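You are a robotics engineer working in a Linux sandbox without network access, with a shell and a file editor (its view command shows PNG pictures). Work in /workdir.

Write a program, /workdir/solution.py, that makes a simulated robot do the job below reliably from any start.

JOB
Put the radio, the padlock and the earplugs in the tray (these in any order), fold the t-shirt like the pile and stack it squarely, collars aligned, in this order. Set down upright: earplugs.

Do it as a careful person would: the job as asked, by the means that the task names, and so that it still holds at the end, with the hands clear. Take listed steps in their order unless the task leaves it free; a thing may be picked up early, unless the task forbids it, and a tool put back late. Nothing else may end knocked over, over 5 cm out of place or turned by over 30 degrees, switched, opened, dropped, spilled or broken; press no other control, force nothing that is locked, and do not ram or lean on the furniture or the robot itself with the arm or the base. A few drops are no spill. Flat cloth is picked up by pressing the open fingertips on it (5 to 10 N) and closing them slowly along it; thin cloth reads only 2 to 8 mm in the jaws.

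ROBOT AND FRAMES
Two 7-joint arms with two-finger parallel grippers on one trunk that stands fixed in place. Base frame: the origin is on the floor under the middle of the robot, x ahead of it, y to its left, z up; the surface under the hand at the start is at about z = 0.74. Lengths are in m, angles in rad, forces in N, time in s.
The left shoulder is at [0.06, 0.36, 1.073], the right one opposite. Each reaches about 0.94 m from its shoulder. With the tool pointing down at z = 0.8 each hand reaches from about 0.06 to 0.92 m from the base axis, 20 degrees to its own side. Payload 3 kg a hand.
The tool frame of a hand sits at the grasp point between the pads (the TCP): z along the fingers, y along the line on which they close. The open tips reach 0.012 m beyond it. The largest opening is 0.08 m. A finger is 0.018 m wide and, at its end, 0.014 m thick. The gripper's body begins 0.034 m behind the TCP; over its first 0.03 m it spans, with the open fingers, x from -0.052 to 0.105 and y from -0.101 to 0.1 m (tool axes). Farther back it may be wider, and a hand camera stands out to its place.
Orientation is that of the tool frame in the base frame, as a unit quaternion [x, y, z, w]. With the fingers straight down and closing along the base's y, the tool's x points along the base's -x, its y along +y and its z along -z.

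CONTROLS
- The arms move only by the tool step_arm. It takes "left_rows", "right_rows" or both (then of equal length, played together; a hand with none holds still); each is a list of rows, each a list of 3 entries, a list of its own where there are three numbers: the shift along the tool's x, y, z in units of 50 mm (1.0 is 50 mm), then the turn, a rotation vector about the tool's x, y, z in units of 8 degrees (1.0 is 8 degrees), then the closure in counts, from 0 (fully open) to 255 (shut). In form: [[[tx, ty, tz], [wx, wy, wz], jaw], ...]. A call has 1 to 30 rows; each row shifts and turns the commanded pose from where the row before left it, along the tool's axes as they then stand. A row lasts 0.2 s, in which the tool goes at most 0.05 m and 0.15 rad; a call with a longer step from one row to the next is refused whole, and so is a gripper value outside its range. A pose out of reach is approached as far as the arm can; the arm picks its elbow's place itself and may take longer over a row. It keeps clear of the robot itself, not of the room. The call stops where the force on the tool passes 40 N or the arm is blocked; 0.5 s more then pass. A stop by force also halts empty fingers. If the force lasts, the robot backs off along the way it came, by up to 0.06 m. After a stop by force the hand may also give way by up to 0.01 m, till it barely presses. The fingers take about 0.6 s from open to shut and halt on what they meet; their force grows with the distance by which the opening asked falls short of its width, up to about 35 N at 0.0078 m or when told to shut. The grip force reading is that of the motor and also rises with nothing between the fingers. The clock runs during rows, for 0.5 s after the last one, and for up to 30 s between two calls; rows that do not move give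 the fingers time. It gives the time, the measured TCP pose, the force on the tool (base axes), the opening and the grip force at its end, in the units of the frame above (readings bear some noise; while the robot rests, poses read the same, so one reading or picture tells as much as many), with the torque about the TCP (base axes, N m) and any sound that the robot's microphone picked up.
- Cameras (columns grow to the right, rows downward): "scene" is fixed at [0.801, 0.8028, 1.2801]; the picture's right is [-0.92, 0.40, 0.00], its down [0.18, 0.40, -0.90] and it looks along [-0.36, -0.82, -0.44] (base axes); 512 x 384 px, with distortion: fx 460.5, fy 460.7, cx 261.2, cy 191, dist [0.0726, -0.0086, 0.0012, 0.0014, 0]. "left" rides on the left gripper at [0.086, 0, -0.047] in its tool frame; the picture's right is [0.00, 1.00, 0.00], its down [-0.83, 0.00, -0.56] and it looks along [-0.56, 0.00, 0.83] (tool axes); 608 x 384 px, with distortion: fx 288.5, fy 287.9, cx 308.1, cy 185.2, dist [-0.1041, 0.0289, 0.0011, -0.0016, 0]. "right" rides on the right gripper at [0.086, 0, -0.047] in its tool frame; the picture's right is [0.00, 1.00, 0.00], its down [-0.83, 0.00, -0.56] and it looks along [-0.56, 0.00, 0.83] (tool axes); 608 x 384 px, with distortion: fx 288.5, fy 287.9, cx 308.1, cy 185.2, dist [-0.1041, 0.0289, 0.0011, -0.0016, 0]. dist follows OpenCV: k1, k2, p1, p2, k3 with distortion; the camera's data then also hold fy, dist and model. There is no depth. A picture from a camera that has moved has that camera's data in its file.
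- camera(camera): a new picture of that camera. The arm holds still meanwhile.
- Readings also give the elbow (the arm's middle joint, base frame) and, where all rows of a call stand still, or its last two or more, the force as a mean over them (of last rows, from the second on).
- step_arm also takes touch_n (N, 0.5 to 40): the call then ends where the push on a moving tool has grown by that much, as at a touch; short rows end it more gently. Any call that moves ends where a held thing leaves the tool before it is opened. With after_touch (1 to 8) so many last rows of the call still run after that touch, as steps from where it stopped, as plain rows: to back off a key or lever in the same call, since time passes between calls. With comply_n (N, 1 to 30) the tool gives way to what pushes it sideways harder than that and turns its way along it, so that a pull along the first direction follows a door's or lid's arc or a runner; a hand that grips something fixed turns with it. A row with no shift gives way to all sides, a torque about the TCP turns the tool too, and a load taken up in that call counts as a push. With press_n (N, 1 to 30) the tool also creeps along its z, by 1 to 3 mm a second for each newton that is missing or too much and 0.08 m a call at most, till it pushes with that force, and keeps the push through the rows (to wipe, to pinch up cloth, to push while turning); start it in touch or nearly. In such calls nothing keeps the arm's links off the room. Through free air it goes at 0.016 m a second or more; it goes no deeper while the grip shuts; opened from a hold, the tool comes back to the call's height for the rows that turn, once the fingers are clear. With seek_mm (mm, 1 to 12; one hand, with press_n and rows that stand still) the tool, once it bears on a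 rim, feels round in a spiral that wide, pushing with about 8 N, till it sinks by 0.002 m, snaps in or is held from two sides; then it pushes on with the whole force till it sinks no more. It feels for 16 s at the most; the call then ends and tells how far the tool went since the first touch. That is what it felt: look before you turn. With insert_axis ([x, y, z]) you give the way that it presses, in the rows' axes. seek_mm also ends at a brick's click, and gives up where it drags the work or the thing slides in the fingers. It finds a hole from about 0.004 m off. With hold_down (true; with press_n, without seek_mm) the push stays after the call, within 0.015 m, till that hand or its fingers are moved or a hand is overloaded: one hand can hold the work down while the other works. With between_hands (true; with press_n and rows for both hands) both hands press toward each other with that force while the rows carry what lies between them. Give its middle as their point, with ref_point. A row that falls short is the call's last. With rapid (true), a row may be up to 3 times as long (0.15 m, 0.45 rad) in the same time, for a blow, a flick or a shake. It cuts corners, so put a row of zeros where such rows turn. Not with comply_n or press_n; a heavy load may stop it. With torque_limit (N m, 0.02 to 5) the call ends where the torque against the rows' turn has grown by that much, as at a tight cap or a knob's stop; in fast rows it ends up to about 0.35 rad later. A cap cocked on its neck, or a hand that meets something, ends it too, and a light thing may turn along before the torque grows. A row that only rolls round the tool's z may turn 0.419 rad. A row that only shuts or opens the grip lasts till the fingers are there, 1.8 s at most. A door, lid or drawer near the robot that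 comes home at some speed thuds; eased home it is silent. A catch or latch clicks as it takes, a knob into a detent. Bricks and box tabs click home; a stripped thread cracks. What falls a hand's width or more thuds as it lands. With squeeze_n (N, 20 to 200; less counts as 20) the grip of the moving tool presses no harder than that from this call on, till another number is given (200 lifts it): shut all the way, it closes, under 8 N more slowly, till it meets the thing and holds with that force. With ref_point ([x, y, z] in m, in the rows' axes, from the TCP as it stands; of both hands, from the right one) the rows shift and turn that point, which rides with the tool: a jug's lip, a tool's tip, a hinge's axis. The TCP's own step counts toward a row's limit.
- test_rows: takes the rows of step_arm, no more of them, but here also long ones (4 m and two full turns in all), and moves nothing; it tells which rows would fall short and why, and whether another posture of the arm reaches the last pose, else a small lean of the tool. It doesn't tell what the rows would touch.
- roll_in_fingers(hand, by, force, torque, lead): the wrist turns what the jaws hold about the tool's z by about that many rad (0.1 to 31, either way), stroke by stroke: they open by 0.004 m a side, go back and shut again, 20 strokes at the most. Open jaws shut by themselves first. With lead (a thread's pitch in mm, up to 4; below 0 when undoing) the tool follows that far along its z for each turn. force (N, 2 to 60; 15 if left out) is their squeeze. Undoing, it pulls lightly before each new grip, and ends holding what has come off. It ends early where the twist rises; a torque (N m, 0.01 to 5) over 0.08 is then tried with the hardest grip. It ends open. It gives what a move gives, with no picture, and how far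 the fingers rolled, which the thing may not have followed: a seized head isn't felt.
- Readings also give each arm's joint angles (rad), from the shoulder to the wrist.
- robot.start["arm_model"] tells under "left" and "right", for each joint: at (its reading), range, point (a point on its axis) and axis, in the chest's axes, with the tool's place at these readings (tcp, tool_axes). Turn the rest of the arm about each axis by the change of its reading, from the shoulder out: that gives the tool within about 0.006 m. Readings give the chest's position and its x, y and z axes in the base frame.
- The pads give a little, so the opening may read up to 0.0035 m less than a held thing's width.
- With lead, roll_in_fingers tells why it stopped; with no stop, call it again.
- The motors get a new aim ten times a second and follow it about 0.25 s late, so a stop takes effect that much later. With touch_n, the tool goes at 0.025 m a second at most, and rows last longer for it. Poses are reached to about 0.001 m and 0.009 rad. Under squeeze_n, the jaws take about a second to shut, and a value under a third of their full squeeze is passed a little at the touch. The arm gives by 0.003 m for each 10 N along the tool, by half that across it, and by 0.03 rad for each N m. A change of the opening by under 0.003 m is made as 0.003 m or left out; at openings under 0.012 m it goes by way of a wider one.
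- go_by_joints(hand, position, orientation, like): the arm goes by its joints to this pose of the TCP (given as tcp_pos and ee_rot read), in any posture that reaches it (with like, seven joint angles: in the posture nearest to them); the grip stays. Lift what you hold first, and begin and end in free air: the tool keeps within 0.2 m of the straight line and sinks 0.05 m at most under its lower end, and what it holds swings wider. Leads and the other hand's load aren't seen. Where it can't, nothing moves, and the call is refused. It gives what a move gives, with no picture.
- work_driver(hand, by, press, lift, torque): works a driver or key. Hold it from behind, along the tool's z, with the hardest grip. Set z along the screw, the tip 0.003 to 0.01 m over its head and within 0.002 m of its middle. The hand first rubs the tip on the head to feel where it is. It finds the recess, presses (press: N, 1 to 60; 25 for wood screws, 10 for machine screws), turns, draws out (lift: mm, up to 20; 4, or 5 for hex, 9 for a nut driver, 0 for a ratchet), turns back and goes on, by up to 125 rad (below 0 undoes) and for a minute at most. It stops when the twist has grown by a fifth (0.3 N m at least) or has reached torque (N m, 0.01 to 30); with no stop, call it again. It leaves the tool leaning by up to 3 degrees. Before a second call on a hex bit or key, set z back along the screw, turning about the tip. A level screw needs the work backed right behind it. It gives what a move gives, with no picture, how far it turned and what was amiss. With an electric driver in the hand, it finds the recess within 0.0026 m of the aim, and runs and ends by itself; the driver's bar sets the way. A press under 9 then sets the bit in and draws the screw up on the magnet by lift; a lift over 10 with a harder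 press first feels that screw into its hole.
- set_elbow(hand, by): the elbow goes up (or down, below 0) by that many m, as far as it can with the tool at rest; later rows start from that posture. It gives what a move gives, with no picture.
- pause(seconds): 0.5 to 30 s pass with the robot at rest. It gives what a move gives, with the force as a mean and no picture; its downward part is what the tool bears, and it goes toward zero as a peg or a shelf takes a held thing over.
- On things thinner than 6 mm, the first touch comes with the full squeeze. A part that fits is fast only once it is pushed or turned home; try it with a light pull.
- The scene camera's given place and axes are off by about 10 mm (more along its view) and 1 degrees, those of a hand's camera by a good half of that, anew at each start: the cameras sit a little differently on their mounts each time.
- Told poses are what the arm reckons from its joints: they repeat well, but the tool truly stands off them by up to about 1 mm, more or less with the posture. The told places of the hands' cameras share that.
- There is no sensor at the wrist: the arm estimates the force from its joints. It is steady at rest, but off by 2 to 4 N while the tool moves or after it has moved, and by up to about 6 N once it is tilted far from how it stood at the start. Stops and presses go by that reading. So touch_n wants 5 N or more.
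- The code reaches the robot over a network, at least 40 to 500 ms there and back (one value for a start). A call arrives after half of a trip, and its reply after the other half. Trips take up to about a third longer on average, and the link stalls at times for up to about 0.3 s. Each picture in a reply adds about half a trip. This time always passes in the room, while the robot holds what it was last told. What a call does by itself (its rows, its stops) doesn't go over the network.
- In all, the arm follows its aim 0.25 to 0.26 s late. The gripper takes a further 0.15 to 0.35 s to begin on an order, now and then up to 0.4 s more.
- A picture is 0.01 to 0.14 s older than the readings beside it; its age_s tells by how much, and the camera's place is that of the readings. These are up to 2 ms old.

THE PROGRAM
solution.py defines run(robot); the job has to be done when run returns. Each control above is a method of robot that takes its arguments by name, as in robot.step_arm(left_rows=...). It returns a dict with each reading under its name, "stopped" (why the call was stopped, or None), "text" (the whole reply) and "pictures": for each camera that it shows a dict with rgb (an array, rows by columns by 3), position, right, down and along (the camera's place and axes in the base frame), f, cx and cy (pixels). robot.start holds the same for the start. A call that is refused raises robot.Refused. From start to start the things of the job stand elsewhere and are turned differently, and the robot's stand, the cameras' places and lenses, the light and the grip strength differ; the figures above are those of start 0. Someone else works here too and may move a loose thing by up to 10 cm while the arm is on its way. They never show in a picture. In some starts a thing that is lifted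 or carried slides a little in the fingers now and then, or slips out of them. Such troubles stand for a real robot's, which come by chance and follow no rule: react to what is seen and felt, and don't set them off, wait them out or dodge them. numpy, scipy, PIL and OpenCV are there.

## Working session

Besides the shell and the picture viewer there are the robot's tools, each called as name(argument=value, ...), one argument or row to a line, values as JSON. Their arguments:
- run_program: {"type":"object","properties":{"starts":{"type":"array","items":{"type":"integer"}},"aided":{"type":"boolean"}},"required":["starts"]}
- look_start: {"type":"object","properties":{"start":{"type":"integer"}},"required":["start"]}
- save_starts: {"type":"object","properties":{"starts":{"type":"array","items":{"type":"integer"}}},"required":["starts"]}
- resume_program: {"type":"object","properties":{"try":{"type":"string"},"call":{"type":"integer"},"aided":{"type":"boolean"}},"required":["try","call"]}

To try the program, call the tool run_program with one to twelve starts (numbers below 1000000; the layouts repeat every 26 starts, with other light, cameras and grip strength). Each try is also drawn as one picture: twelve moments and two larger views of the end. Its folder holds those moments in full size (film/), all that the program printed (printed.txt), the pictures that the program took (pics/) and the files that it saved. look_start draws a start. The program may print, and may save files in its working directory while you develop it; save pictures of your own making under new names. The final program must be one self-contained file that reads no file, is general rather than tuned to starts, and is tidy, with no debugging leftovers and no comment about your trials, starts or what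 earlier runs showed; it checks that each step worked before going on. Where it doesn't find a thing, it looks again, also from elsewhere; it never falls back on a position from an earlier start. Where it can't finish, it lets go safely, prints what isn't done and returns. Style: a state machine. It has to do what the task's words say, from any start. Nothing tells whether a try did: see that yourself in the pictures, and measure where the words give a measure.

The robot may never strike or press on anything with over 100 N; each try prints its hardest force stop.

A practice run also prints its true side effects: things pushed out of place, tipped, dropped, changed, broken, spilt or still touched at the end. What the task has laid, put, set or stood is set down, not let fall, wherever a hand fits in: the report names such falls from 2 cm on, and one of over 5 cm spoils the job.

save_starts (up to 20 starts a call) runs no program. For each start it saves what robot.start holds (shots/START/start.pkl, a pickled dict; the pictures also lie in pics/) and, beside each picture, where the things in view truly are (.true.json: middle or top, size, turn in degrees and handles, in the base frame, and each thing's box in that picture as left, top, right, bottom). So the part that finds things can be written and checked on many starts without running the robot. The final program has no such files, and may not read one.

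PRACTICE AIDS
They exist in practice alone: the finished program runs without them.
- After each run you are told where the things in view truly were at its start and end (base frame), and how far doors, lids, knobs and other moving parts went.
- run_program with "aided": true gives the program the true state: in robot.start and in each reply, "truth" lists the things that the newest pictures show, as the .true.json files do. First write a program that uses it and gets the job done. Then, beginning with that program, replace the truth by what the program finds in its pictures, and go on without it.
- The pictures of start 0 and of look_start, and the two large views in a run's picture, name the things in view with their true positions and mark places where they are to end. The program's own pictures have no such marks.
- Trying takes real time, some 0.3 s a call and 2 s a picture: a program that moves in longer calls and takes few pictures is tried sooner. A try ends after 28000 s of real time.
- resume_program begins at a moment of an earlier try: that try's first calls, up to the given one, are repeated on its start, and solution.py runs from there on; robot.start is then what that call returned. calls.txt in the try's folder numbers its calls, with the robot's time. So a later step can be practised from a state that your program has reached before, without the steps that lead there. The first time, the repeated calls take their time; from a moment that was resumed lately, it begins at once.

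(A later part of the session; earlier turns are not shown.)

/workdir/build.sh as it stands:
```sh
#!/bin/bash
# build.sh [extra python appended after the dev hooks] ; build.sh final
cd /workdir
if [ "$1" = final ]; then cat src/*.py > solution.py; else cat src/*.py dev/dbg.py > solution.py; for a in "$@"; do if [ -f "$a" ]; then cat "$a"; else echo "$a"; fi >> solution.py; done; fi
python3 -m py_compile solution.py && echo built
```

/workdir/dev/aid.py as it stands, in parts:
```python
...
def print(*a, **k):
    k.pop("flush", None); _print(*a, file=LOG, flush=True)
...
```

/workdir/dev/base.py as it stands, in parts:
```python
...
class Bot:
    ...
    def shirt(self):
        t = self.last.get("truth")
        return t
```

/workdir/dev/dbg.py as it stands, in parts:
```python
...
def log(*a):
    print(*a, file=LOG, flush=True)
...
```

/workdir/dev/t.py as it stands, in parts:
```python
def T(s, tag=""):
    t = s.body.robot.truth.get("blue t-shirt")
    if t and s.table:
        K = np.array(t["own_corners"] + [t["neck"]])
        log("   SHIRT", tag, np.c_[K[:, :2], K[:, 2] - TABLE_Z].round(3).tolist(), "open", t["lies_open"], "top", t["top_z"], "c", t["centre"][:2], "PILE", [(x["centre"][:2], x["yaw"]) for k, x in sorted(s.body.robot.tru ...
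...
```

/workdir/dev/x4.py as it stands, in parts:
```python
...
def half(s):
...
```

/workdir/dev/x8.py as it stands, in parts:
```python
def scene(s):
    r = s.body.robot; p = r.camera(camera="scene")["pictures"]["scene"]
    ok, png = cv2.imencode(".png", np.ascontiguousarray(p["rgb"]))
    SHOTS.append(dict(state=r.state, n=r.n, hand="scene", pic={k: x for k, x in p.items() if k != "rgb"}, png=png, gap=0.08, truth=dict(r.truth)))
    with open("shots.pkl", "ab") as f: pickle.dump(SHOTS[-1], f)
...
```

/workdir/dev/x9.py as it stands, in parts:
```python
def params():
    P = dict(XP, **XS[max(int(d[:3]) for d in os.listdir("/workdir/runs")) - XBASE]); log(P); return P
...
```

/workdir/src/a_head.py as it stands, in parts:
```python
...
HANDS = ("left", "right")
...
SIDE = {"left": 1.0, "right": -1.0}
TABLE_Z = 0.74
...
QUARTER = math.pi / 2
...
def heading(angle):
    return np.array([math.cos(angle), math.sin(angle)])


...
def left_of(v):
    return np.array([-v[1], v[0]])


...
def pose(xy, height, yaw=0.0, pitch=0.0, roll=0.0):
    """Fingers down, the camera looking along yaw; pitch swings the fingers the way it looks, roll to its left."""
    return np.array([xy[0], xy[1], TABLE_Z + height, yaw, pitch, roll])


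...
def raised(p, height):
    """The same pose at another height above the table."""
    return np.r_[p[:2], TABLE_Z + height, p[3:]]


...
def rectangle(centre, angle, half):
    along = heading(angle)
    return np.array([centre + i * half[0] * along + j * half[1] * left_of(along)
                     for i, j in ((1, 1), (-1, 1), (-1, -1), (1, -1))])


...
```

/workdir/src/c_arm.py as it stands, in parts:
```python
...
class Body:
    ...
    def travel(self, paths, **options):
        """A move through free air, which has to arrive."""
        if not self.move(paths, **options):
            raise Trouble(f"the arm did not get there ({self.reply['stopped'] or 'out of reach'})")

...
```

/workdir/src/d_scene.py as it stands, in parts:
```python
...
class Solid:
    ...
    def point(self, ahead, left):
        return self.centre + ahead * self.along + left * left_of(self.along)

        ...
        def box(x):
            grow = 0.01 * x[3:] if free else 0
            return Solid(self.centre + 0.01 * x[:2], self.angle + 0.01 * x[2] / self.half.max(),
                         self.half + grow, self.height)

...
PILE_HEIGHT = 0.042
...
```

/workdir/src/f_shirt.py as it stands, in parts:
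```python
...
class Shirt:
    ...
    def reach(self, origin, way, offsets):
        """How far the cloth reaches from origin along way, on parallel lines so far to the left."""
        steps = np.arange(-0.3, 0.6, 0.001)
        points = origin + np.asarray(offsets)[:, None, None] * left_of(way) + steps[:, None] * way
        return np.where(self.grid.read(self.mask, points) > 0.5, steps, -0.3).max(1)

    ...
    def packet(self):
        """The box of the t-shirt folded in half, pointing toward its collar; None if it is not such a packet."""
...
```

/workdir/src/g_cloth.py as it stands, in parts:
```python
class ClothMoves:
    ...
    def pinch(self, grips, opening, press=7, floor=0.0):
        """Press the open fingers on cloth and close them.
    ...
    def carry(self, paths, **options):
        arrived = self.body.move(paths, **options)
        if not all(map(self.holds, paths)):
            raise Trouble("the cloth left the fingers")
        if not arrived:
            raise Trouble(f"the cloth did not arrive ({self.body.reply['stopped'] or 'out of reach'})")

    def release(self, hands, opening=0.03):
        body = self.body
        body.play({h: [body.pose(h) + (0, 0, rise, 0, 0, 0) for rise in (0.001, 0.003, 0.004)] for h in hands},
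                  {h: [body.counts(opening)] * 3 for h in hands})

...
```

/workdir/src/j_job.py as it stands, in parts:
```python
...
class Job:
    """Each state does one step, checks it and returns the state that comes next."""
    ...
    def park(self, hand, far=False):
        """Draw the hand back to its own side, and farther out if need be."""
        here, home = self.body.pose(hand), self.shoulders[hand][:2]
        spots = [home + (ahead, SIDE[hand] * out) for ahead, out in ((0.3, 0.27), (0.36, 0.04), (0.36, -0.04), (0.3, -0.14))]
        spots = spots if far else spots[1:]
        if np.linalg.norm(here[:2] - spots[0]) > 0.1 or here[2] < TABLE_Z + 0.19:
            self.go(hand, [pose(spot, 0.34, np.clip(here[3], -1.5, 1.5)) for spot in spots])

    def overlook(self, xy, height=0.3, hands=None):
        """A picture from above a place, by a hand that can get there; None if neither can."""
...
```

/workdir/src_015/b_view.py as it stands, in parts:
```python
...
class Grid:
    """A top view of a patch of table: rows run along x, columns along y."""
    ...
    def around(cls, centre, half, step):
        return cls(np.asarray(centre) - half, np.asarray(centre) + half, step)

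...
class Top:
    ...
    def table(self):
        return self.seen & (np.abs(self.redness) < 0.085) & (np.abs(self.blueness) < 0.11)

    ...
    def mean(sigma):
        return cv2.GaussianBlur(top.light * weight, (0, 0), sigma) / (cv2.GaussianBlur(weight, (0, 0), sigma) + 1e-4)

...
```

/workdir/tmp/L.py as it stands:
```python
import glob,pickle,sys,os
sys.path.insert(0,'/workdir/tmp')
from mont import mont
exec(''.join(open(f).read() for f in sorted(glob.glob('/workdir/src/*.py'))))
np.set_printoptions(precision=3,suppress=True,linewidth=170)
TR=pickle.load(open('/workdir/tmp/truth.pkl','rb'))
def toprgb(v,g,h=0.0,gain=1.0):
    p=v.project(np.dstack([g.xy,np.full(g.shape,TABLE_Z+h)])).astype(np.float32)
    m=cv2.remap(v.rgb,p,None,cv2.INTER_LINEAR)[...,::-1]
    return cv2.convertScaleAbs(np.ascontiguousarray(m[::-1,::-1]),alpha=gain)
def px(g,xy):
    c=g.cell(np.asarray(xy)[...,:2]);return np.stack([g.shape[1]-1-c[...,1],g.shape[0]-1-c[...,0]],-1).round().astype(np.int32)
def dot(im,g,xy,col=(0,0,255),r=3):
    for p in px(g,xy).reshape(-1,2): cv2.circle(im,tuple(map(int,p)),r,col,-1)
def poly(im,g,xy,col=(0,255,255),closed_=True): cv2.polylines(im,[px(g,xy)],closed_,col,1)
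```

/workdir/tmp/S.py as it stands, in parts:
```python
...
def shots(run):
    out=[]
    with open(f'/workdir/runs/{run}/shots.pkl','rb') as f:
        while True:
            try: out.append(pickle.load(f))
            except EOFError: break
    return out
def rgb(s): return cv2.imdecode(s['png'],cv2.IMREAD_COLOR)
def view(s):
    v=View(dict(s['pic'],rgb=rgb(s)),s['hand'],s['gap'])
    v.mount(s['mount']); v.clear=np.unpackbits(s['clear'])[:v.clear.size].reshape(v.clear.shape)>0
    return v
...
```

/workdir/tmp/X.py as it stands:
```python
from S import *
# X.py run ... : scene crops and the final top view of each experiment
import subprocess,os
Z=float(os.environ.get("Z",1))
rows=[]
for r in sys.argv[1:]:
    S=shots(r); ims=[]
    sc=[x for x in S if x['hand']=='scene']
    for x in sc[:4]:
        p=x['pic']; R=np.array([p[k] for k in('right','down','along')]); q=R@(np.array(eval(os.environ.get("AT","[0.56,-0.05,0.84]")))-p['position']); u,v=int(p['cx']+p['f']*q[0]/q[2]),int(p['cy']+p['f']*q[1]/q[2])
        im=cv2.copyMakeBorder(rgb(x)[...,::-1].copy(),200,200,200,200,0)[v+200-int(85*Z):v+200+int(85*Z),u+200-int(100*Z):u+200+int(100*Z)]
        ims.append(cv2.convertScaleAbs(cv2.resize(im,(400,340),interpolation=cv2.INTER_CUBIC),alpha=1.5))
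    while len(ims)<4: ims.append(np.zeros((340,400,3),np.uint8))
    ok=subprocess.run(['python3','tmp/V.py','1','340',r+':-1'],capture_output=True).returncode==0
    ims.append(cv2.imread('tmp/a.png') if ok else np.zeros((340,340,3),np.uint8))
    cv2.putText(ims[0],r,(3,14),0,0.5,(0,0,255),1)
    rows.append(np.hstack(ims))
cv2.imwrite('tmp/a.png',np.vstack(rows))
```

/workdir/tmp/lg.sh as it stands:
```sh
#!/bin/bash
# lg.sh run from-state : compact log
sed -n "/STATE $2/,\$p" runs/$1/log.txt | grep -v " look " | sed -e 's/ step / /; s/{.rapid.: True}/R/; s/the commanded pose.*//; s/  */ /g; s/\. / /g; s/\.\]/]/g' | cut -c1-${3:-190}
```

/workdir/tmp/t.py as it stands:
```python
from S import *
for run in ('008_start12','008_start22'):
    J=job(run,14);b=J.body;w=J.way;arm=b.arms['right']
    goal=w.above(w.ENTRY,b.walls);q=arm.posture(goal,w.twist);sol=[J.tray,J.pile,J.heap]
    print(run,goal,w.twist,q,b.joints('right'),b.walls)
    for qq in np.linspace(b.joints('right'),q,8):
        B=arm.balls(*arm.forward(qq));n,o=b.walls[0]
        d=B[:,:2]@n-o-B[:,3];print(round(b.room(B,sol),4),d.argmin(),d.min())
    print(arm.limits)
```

View /workdir/tmp/a.png

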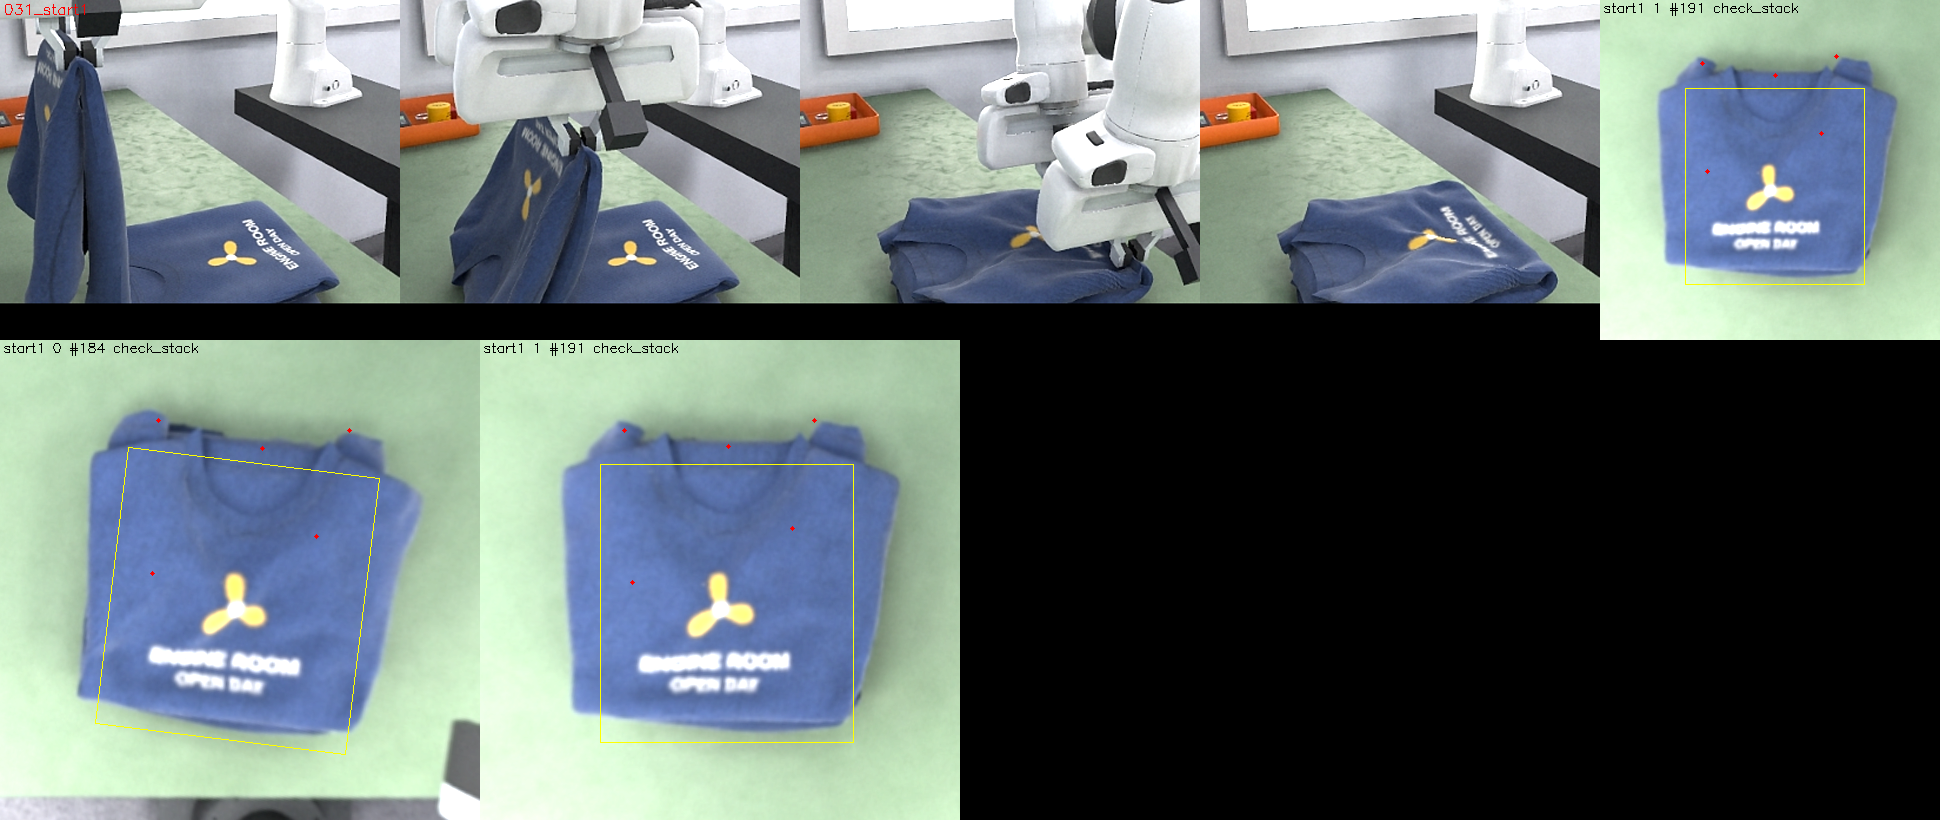

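```bash
cd /workdir; export PYTHONPATH=$PYTHONPATH:tmp; cat tmp/V.py tmp/S.py; cat > tmp/z1.py <<'EOF'
from S import *
S=shots(sys.argv[1]); ims=[]
for i in sys.argv[2:]:
    x=S[int(i)]; im=rgb(x)[...,::-1]
    print(i,x['hand'],x['n'],x['state'])
    im=cv2.resize(im,None,fx=1.6,fy=1.6,interpolation=cv2.INTER_CUBIC); im=cv2.convertScaleAbs(im,alpha=1.3 if x['hand']=='scene' else 1)
    ims.append(cv2.copyMakeBorder(im,0,0,0,973-im.shape[1],0))
if len(ims)%2: ims.append(ims[0]*0)
cv2.imwrite('tmp/a.png',np.vstack([np.hstack(ims[i:i+2]) for i in range(0,len(ims),2)]))
EOF
python3 tmp/z1.py 031_start1 1 2 3 6 5 7
```

```text
from S import *
# V.py cols size run[:states] ... : top views of each look of the shirt (two views merged)
cols,size=int(sys.argv[1]),int(sys.argv[2]); ims=[]
for a in sys.argv[3:]:
    r,*f=a.split(':'); S=[x for x in shots(r) if x['hand']!='scene' and x['state'] in ('read_shirt','line_up','check_stack','stack','fold_side','fold_half')]
    groups=[]
    for x in S:
        if groups and x['n']==groups[-1][-1]['n']+1 and x['hand']!=groups[-1][-1]['hand']: groups[-1].append(x)
        else: groups.append([x])
    idx=range(len(groups))
    if f: idx=[i for p in f[0].split(',') for i in (list(idx)[slice(*[int(q) if q else None for q in p.split('..')])] if '..' in p else [list(idx)[int(p)]])]
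    for i in idx:
        G=groups[i]; t=G[-1]['truth'].get('blue t-shirt'); c=np.array(t['centre'][:2])
        small=t['lies_open']<0.4; h=t['centre'][2]-TABLE_Z+(0.006 if small else 0)
        half=0.19 if small else 0.29
        g=Grid.around(c,half-1e-6,2*half/size)
        V=[view(x) for x in G]; im=toprgb(V[0],g,h)
        if len(V)>1:
            other=toprgb(V[1],g,h).astype(float); ok=[v.top(g,h).seen[::-1,::-1] for v in V]
            both=ok[0]&ok[1]
            if both.sum()>100: other*=im[both].mean(0)/other[both].mean(0)
            use=(ok[1]&(~ok[0]|(g.xy[::-1,::-1,1]<c[1]-0.0)))
            im[use]=other.clip(0,255)[use]
        im=cv2.convertScaleAbs(im,alpha=150/max(40,np.median(im[size//3:-size//3,size//3:-size//3,0]))*1.15)
        dot(im,g,np.array(t['own_corners']+[t['neck']]),(0,0,255),2)
        p=G[-1]['truth'].get('folded blue t-shirt')
        if p and small: poly(im,g,rectangle(np.array(p['centre'][:2])-0.006*heading(math.radians(p['yaw']+90)),math.radians(p['yaw']+90),(0.11,0.1)))
        cv2.putText(im,f"{r[4:]} {i} #{G[0]['n']} {G[0]['state']}",(3,12),0,0.45,(0,0,0),1); ims.append(im[:size,:size])
while len(ims)%cols: ims.append(np.zeros_like(ims[0]))
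cv2.imwrite('tmp/a.png',np.vstack([np.hstack(ims[i:i+cols]) for i in range(0,len(ims),cols)]))
from L import *
import zlib
def shots(run):
    out=[]
    with open(f'/workdir/runs/{run}/shots.pkl','rb') as f:
        while True:
            try: out.append(pickle.load(f))
            except EOFError: break
    return out
def rgb(s): return cv2.imdecode(s['png'],cv2.IMREAD_COLOR)
def view(s):
    v=View(dict(s['pic'],rgb=rgb(s)),s['hand'],s['gap'])
    v.mount(s['mount']); v.clear=np.unpackbits(s['clear'])[:v.clear.size].reshape(v.clear.shape)>0
    return v
def unplain(o):
    if isinstance(o, Counter): return o
    if isinstance(o, dict):
        if "__kind__" in o: return [k for k in ITEMS if k.name == o["__kind__"]][0]
        d = {k: unplain(v) for k, v in o.items() if k != "__class__"}
        if "__class__" in o:
            x = object.__new__(globals()[o["__class__"]]); x.__dict__.update(d); return x
        return d
    if isinstance(o, (list, tuple)): return type(o)(unplain(v) for v in o)
    return o
def job(run,n=None):
    fs=sorted(glob.glob(f'/workdir/runs/{run}/state_*.pkl'),key=lambda f:int(f.split('_')[-1][:-4]))
    f=fs[-1] if n is None else [x for x in fs if int(x.split('_')[-1][:-4])<=n][-1]
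    return unplain(pickle.loads(zlib.decompress(open(f,'rb').read()))[1])
if __name__=='__main__':
    # S.py out cols scale run:idx,idx ...
    ims=[];labs=[]
    for a in sys.argv[4:]:
        r,i=a.split(':');S=shots(r)
        if i[0].isalpha(): i=','.join(str(k) for k,x in enumerate(S) if x['state'] in i.split(',') or x['state']+'/'+x['hand'][0] in i.split(',')) or '9999'
        idx=range(*[int(x) if x else len(S) for x in i.split('..')]) if '..' in i else map(int,i.split(','))
        for k in idx:
            if k<len(S): ims.append(rgb(S[k])[...,::-1].copy());labs.append(f"{r[4:]} {k} #{S[k]['n']} {S[k]['state']} {S[k]['hand'][0]}")
    mont(ims,sys.argv[1],int(sys.argv[2]),float(sys.argv[3]),labs)
def marked(x,scale=1.0,gain=1.6):
    im=cv2.convertScaleAbs(rgb(x)[...,::-1].copy(),alpha=gain);im=cv2.resize(im,None,fx=scale,fy=scale,interpolation=cv2.INTER_CUBIC)
    if x['hand']!='scene':
        t=x['truth']['blue t-shirt'];v=view(x)
        for p,n in zip(v.project(np.array(t['own_corners']+[t['neck']]))*scale,('H1','H2','B','A','N')):
            cv2.circle(im,tuple(map(int,p)),3,(0,0,255),-1);cv2.putText(im,n,(int(p[0])+4,int(p[1])),0,0.5,(0,255,255),1)
    return im
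1 left 166 xprep
2 left 168 xprep
3 scene 175 xtwo
6 left 184 check_stack
5 scene 179 xtwo
7 scene 185 check_stack
```

View /workdir/tmp/a.png

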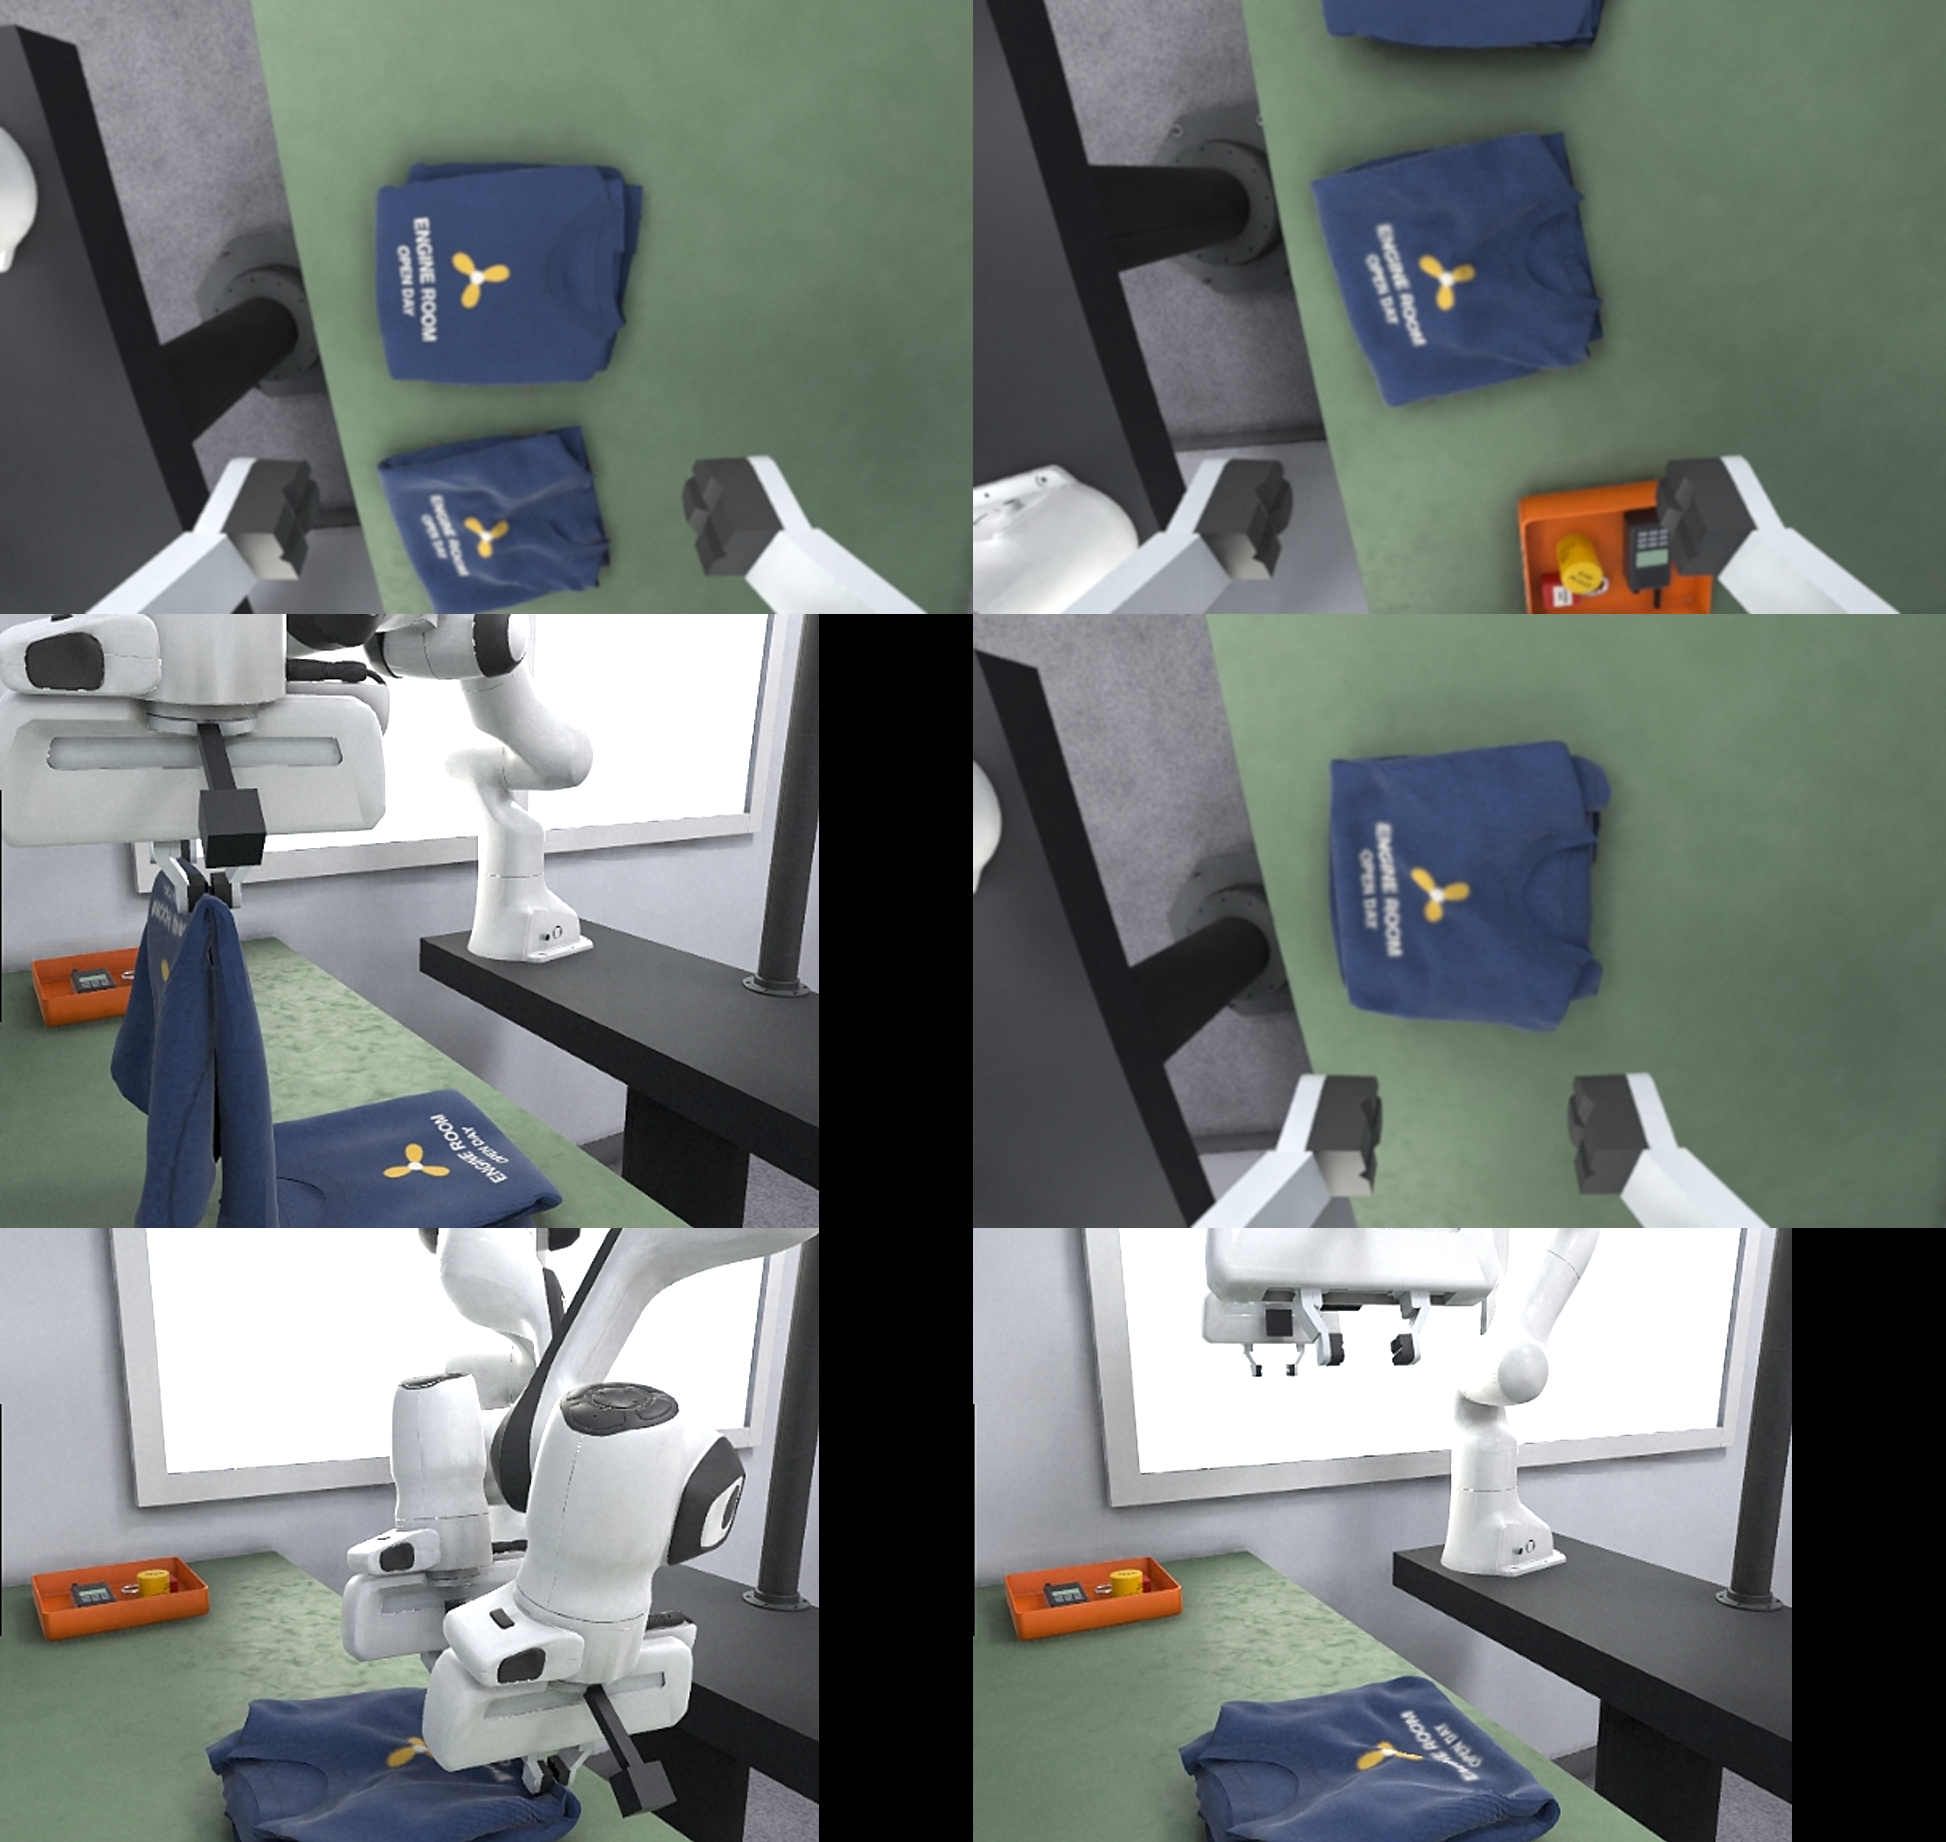

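```bash
cd /workdir; cat >> dev/x9.py <<'EOF'
def xcol(s):
    P = params(); b = s.body; packet, pile = s.packet, s.pile
    grips = {}
    for h in HANDS:
        side = SIDE[h]; out = heading(packet.angle + side * P["dir"])
        a = packet.half[0] - P["back"]
        lat = s.shirt.reach(packet.centre, side * left_of(packet.along), -side * (a + np.array([-0.01, 0]))).mean() - P["inset"]
        grips[h] = pose(packet.point(a, side * lat), 0.017, packet.angle + side * (P["dir"] - QUARTER), P["pitch"]), out * P["scoop"]
    b.travel({"right": [raised(grips["right"][0] - np.r_[0.1 * s.table.left, 0, 0, 0, 0], 0.25)], "left": [raised(grips["left"][0], 0.25)]}, speed=0.35, spin=1.6)
    s.cloth.pinch(grips, P["open"], press=8)
    local = {h: packet.local(g[:2]) for h, (g, _) in grips.items()}; log(local)
    free = packet.half[0] + np.mean([l[0] for l in local.values()])
    def over(box, *stations):
        return {h: [pose(box.point(local[h][0] - a, local[h][1] + SIDE[h] * P["spread"]), z, box.angle + SIDE[h] * (P["dir"] - QUARTER), P["pitch"]) for a, z in stations] for h in HANDS}
    top = PILE_HEIGHT
    s.cloth.carry(over(packet, *[(0.6 * free * (1 - math.cos(t)), 0.017 + (free + 0.07) * math.sin(t)) for t in (0.3, 0.7, 1.1, 1.57)]), speed=0.17)
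    s.cloth.carry(over(pile, (free + P["slack"], free + 0.087)), speed=0.15); scene(s); T(s, "hang")
    s.cloth.carry(over(pile, (free + P["slack"], top + free + 0.005), (0.7 * free, top + 0.85 * free)), speed=0.12); scene(s)
    s.cloth.carry(over(pile, (0.3 * free, top + 0.55 * free), (0.05 * free, top + 0.3 * free), (-P["over"], top + 0.035)), speed=0.12); scene(s)
    s.cloth.release(HANDS, 0.04)
    b.travel({h: [raised(b.pose(h), 0.2)] for h in HANDS}, speed=0.15)
    b.robot.state = "check_stack"
    s.park("right")
    s.overlook(pile.centre, 0.38, ["left"]); scene(s); T(s, "end"); log(b.robot.truth.get("blue t-shirt"))
    return "finish"
Job.xcol = xcol
XP = dict(dir=0.0, inset=0.03, back=0.065, open=0.04, pitch=0.2, spread=0.003, slack=0.0, over=0.005, scoop=0)
EOF
sed -i 's/h=t\[.centre.\]\[2\]-TABLE_Z+(0.006 if small else 0)/h=t["centre"][2]-TABLE_Z+(0.012 if small else 0)/; s/,(0.11,0.1)))/,(0.122,0.1075)))/; s/-0.006\*heading(math.radians(p\[.yaw.\]+90))//' tmp/V.py
./build.sh dev/t.py dev/x8.py dev/x9.py 'RESUME=("031_start1",168,"xcol")' 'XBASE=32' 'XS=[dict(),dict(dir=0.9,back=0.06,inset=0.025,scoop=1,open=0.04,pitch=0.3)]'
```

```text
built
```

resume_program(
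  try="031_start1",
  call=168,
  aided=true,
)

```text
start 1: the program ran to its end; ended at 318 s after 17 calls; force stops 0; side effects: shirt pile was pushed out of place; picture: runs/032_start1/film.png
truly, at the start (base frame, m): radio middle [0.486, -0.376, 0.755], turned -168.0 degrees; shirt tray top [0.69, -0.45, 0.744], turned -90.0 degrees; padlock middle [0.588, -0.174, 0.75], turned -59.0 degrees; earplugs middle [0.466, 0.152, 0.762], turned -84.0 degrees; blue t-shirt middle [0.709, -0.026, 0.77], its own corners (two of the hem, then the upper outer ends) [[0.642, 0.02, 0.742], [0.688, -0.049, 0.744], [0.668, -0.102, 0.741], [0.687, 0.077, 0.741]], the middle of its top edge [0.793, -0.083, 0.749], 17% lying open; tray middle [0.69, -0.45, 0.76], turned -90.0 degrees; folded blue t-shirt middle [0.652, 0.3, 0.771], turned -98.0 degrees; folded blue t-shirt middle [0.661, 0.295, 0.75], turned -101.0 degrees
truly, at the end (base frame, m): radio middle [0.726, -0.457, 0.759], turned 180.0 degrees; shirt tray top [0.69, -0.45, 0.744], turned -90.0 degrees; padlock middle [0.645, -0.485, 0.754], turned -90.0 degrees; earplugs middle [0.645, -0.434, 0.766], turned -39.0 degrees; blue t-shirt middle [0.561, 0.158, 0.787], its own corners (two of the hem, then the upper outer ends) [[0.656, 0.045, 0.752], [0.529, 0.012, 0.755], [0.574, 0.185, 0.792], [0.592, 0.259, 0.791]], the middle of its top edge [0.646, 0.19, 0.783], 34% lying open; folded blue t-shirt middle [0.588, 0.198, 0.771], turned -94.0 degrees; folded blue t-shirt middle [0.608, 0.195, 0.75], turned -101.0 degrees; tray middle [0.69, -0.45, 0.76], turned -90.0 degrees
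truly, parts that move: brown mailer right inner wall turns from 90 (shut) to 0 (open) degrees: -0 at the start, -0 to -0 on the way, -0 at the end
Not done: the t-shirt not folded and stacked
```

resume_program(
  try="031_start1",
  call=168,
  aided=true,
)

```text
start 1: the program ran to its end; ended at 319 s after 17 calls; force stops 0; side effects: shirt pile was pushed out of place; picture: runs/033_start1/film.png
truly, at the start (base frame, m): radio middle [0.486, -0.376, 0.755], turned -168.0 degrees; shirt tray top [0.69, -0.45, 0.744], turned -90.0 degrees; padlock middle [0.588, -0.174, 0.75], turned -59.0 degrees; earplugs middle [0.466, 0.152, 0.762], turned -84.0 degrees; blue t-shirt middle [0.709, -0.026, 0.77], its own corners (two of the hem, then the upper outer ends) [[0.642, 0.02, 0.742], [0.688, -0.049, 0.744], [0.668, -0.102, 0.741], [0.687, 0.077, 0.741]], the middle of its top edge [0.793, -0.083, 0.749], 17% lying open; tray middle [0.69, -0.45, 0.76], turned -90.0 degrees; folded blue t-shirt middle [0.652, 0.3, 0.771], turned -98.0 degrees; folded blue t-shirt middle [0.661, 0.295, 0.75], turned -101.0 degrees
truly, at the end (base frame, m): radio middle [0.726, -0.457, 0.759], turned 180.0 degrees; padlock middle [0.645, -0.485, 0.754], turned -90.0 degrees; earplugs middle [0.645, -0.434, 0.766], turned -39.0 degrees; blue t-shirt middle [0.547, 0.156, 0.784], its own corners (two of the hem, then the upper outer ends) [[0.624, 0.042, 0.762], [0.523, 0.006, 0.756], [0.524, 0.148, 0.792], [0.561, 0.292, 0.782]], the middle of its top edge [0.692, 0.174, 0.783], 39% lying open; folded blue t-shirt middle [0.588, 0.198, 0.771], turned -94.0 degrees; folded blue t-shirt middle [0.608, 0.195, 0.75], turned -101.0 degrees; tray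 middle [0.69, -0.45, 0.76], turned -90.0 degrees
truly, parts that move: brown mailer right inner wall turns from 90 (shut) to 0 (open) degrees: -0 at the start, -0 to -0 on the way, -0 at the end
Not done: the t-shirt not folded and stacked
```

```bash
cd /workdir; export PYTHONPATH=$PYTHONPATH:tmp; for r in 032 033; do tmp/lg.sh ${r}_start1 xcol 250; done; AT="[0.58,0.2,0.87]" Z=1.7 python3 tmp/X.py 032_start1 033_start1
```

```text
STATE xcol after #168 cpu 0.8
{'dir': 0.0, 'inset': 0.03, 'back': 0.065, 'open': 0.04, 'pitch': 0.2, 'spread': 0.003, 'slack': 0.0, 'over': 0.005, 'scoop': 0}
 #169 [292.3|106] n=4 R l:[ 0.596 -0.011 0.99 ] g80.1 F[-2 0 0] r:[ 0.616 -0.272 0.989] g29.7 F[ 0 0 -1] 
 #170 [294.4|108] n=4 R l:[ 0.596 -0.01 0.801] g40.0 F[-1 1 -1] r:[ 0.618 -0.171 0.8 ] g39.8 F[ 1 1 -1] 
 #171 [295.4|114] n=2 l:[ 0.597 -0.01 0.764] g40.0 F[-1 1 3] r:[ 0.617 -0.172 0.764] g39.8 F[1 1 1] 
 #172 [299.0|151] n=11 {'press_n': 8} l:[ 0.597 -0.011 0.763] g5.3 F[-1 1 6] r:[ 0.618 -0.171 0.761] g7.3 F[ 0 -0 9] 
{'left': array([0.05 , 0.081]), 'right': array([ 0.05 , -0.082])}
 #173 [301.4|181] n=9 l:[ 0.498 -0.019 0.987] g5.3 F[-0 0 -2] r:[ 0.518 -0.187 0.986] g6.4 F[ 1 1 -0] 
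 #174 [305.0|217] n=11 l:[0.491 0.298 0.992] g5.3 F[-1 0 -0] r:[0.465 0.132 0.992] g6.4 F[-0 1 -1] 
 SHIRT hang [[0.649, 0.039, 0.014], [0.53, 0.011, 0.015], [0.475, 0.195, 0.163], [0.523, 0.254, 0.179], [0.5, 0.208, 0.202]] open 0.28 top 0.996 c [0.493, 0.161] PILE [([0.588, 0.198], -94.0), ([0.608, 0.195], -101.0)]
 #176 [307.4|238] n=5 l:[0.538 0.294 0.922] g5.3 F[-1 1 1] r:[0.515 0.127 0.922] g6.4 F[2 1 0] 
 #178 [309.9|258] n=8 l:[0.657 0.276 0.816] g5.3 F[-1 0 1] r:[0.634 0.109 0.817] g6.2 F[ 1 0 -1] 
 #180 [311.4|269] n=3 l:[0.657 0.276 0.821] g40.3 F[-1 1 1] r:[0.634 0.109 0.821] g40.3 F[ 1 0 -1] 
 #181 [312.7|272] n=4 l:[0.658 0.276 0.939] g40.3 F[-2 1 1] r:[0.635 0.109 0.94 ] g40.3 F[ 2 2 -2] 
 #182 [316.3|276] go_b n= {'hand': 'right'} l:[0.658 0.276 0.94 ] g40.3 F[-2 0 1] r:[ 0.421 -0.4 1.08 ] g40.3 F[ 1 0 -1] 
 #183 [318.2|277] go_b n= {'hand': 'left'} l:[0.595 0.224 1.12 ] g40.3 F[-1 1 0] r:[ 0.42 -0.4 1.08] g40.3 F[-0 0 -0] 
 SHIRT end [[0.656, 0.045, 0.012], [0.529, 0.012, 0.015], [0.574, 0.185, 0.052], [0.592, 0.259, 0.051], [0.646, 0.19, 0.043]] open 0.34 top 0.824 c [0.561, 0.158] PILE [([0.588, 0.198], -94.0), ([0.608, 0.195], -101.0)]
{'name': 'blue t-shirt', 'centre': [0.561, 0.158, 0.787], 'corners': [[0.41, 0.092, 0.751], [0.478, -0.028, 0.742], [0.696, 0.282, 0.79], [0.576, 0.312, 0.795]], 'top_z': 0.824, 'own_corners': [[0.656, 0.045, 0.752], [0.529, 0.012, 0.755], [0.574, 0.
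STATE xcol after #168 cpu 0.4
{'dir': 0.9, 'inset': 0.025, 'back': 0.06, 'open': 0.04, 'pitch': 0.3, 'spread': 0.003, 'slack': 0.0, 'over': 0.005, 'scoop': 1}
 #169 [292.6|3] n=5 R l:[ 0.6 -0.004 0.991] g80.1 F[-1 0 0] r:[ 0.622 -0.275 0.989] g29.7 F[-0 -0 -0] 
 #170 [294.7|4] n=4 R l:[0.611 0.014 0.8 ] g40.0 F[-0 0 -1] r:[ 0.636 -0.188 0.799] g39.8 F[ 1 -1 0] 
 #171 [295.7|10] n=2 l:[0.611 0.013 0.764] g40.0 F[0 1 3] r:[ 0.637 -0.19 0.764] g39.8 F[0 2 2] 
 #172 [298.5|35] n=11 {'press_n': 8} l:[ 0.602 -0.004 0.763] g3.9 F[-1 2 8] r:[ 0.623 -0.174 0.761] g4.8 F[-1 -1 9] 
{'left': array([0.055, 0.086]), 'right': array([ 0.055, -0.086])}
 #173 [301.6|56] n=9 l:[ 0.5 -0.015 0.992] g3.9 F[-0 1 -1] r:[ 0.522 -0.19 0.992] g4.8 F[ 2 1 -0] 
 #174 [305.2|77] n=11 l:[0.491 0.305 0.995] g3.9 F[-0 0 -1] r:[0.465 0.128 0.996] g4.8 F[-1 1 0] 
 SHIRT hang [[0.619, 0.04, 0.02], [0.524, 0.005, 0.016], [0.49, 0.154, 0.109], [0.54, 0.276, 0.127], [0.537, 0.199, 0.225]] open 0.3 top 1.01 c [0.491, 0.161] PILE [([0.588, 0.198], -94.0), ([0.608, 0.195], -101.0)]
 #176 [307.7|94] n=5 l:[0.54 0.298 0.927] g3.9 F[-1 1 1] r:[0.516 0.123 0.925] g4.8 F[ 1 0 -1] 
 #178 [310.0|109] n=8 l:[0.662 0.281 0.818] g3.9 F[-1 1 1] r:[0.638 0.105 0.819] g4.5 F[ 0 0 -0] 
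 #180 [312.0|122] n=3 l:[0.663 0.28 0.821] g39.8 F[-0 1 1] r:[0.639 0.104 0.821] g39.5 F[ 1 1 -1] 
 #181 [313.5|124] n=4 l:[0.663 0.28 0.939] g39.8 F[-1 0 -0] r:[0.639 0.104 0.94 ] g39.5 F[ 1 0 -1] 
 #182 [316.3|126] go_b n= {'hand': 'right'} l:[0.663 0.28 0.939] g39.8 F[-1 0 0] r:[ 0.42 -0.4 1.08] g39.5 F[ 1 1 -2] 
 #183 [318.3|128] go_b n= {'hand': 'left'} l:[0.576 0.218 1.12 ] g39.8 F[-2 1 -1] r:[ 0.42 -0.4 1.08] g39.5 F[ 0 1 -2] 
 SHIRT end [[0.624, 0.042, 0.022], [0.523, 0.006, 0.016], [0.524, 0.148, 0.052], [0.561, 0.292, 0.042], [0.692, 0.174, 0.043]] open 0.39 top 0.828 c [0.547, 0.156] PILE [([0.588, 0.198], -94.0), ([0.608, 0.195], -101.0)]
{'name': 'blue t-shirt', 'centre': [0.547, 0.156, 0.784], 'corners': [[0.4, 0.089, 0.747], [0.475, -0.032, 0.742], [0.714, 0.223, 0.788], [0.541, 0.319, 0.788]], 'top_z': 0.828, 'own_corners': [[0.624, 0.042, 0.762], [0.523, 0.006, 0.756], [0.524, 0.
```

View /workdir/tmp/a.png

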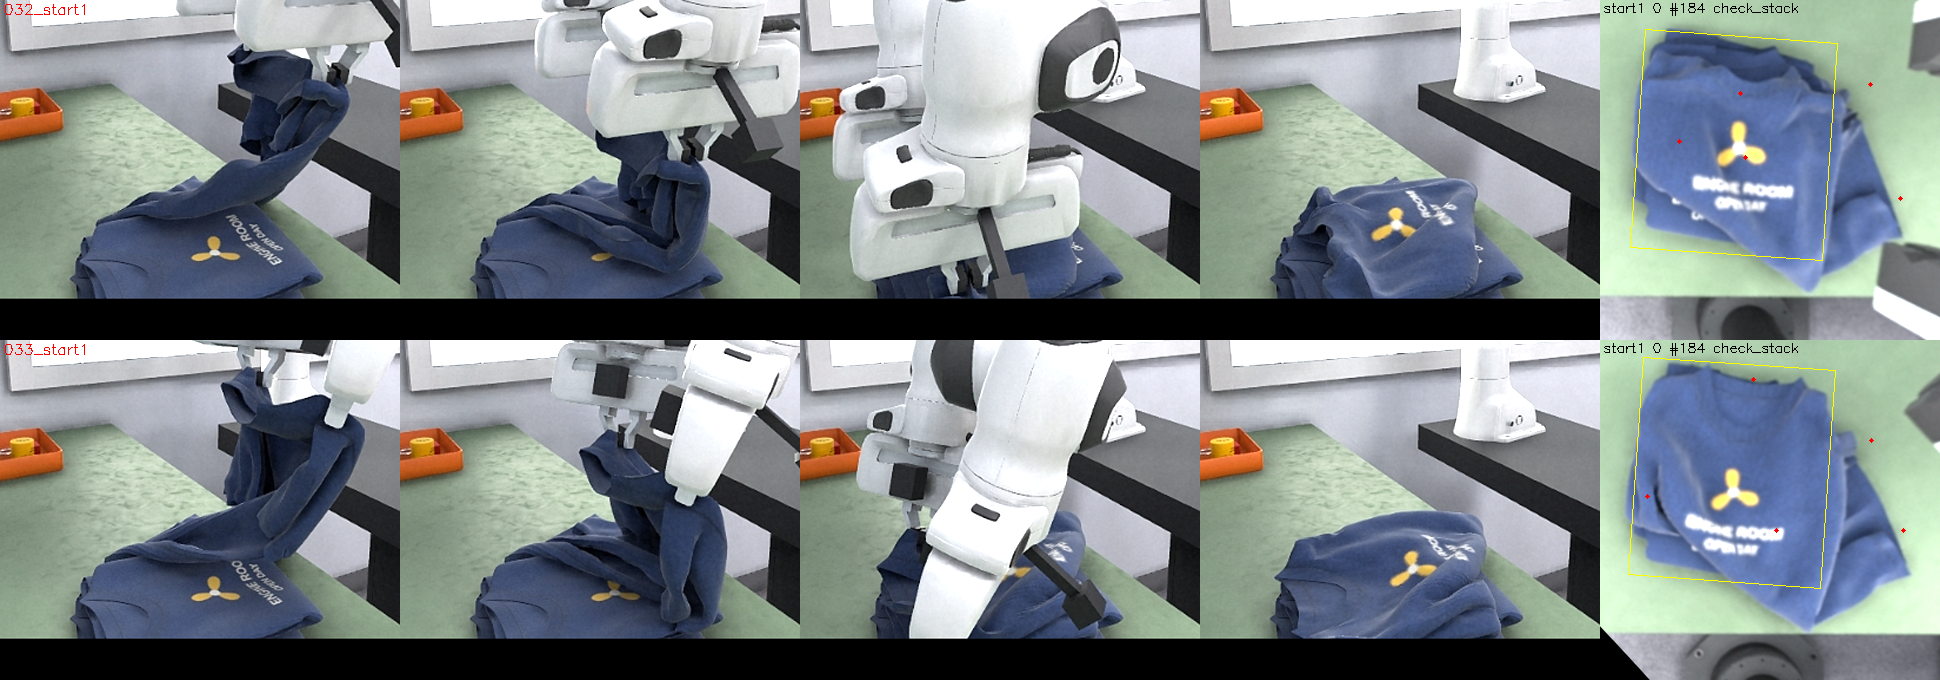

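```bash
cd /workdir; export PYTHONPATH=$PYTHONPATH:tmp; grep "^{'name" runs/031_start1/log.txt; cat > tmp/W.py <<'EOF'
from S import *
# W.py cols run:idx ... : measured top views of the packet, 1 cm ticks
ims=[]
for a in sys.argv[2:]:
    r,i=a.split(':'); x=shots(r)[int(i)]; t=x['truth']['blue t-shirt']; c=np.array(t['centre'][:2]); h=t['centre'][2]-TABLE_Z+0.004
    g=Grid.around(c,0.16-1e-6,0.32/480); im=toprgb(view(x),g,h)
    im=cv2.convertScaleAbs(im,alpha=170/max(40,np.median(im[160:-160,160:-160,0])))
    dot(im,g,np.array(t['own_corners']+[t['neck']]),(0,0,255),2); dot(im,g,np.array(t['corners']),(255,0,255),2)
    p=x['truth'].get('folded blue t-shirt')
    if p: poly(im,g,rectangle(np.array(p['centre'][:2]),math.radians(p['yaw']+90),(0.122,0.1075)))
    for k in range(0,480,15): cv2.line(im,(k,479),(k,470 if k%75 else 460),(0,0,0)); cv2.line(im,(0,k),(9 if k%75 else 19,k),(0,0,0))
    cv2.putText(im,a,(23,12),0,0.45,(0,0,0),1); ims.append(im[:480,:480])
cols=int(sys.argv[1])
while len(ims)%cols: ims.append(np.zeros_like(ims[0]))
cv2.imwrite('tmp/a.png',np.vstack([np.hstack(ims[i:i+cols]) for i in range(0,len(ims),cols)]))
EOF
python3 - <<'EOF'
import sys; sys.path.insert(0,'tmp')
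from S import *
x=shots('031_start1')[1]; print(x['truth']['folded blue t-shirt'])
v=view(x); p=x['truth']['folded blue t-shirt']; c=np.array(p['centre'][:2]); g=Grid.around(c,0.16-1e-6,0.32/480); im=cv2.convertScaleAbs(toprgb(v,g,0.035),alpha=1.5)
poly(im,g,rectangle(c,math.radians(p['yaw']+90),(0.122,0.1075))); cv2.imwrite('tmp/b.png',im[:480,:480])
EOF
python3 tmp/W.py 3 031_start1:2 031_start1:6 031_start1:8; python3 -c "
import cv2,numpy as np; cv2.imwrite('tmp/a.png',np.hstack([cv2.imread('tmp/b.png'),cv2.imread('tmp/a.png')]))"
```

```text
{'name': 'blue t-shirt', 'centre': [0.591, 0.201, 0.792], 'corners': [[0.474, 0.109, 0.792], [0.705, 0.079, 0.778], [0.725, 0.295, 0.771], [0.497, 0.331, 0.796]], 'top_z': 0.815, 'own_corners': [[0.717, 0.265, 0.774], [0.709, 0.114, 0.778], [0.625, 0.14, 0.789], [0.596, 0.27, 0.786]], 'lies_open': 0.32, 'neck': [0.695, 0.183, 0.787]}
{'name': 'folded blue t-shirt', 'centre': [0.588, 0.198, 0.771], 'size': [0.215, 0.244, 0.021], 'yaw': -94.0, 'tilt': 0, 'foot_top_z': [0.761, 0.781]}
```

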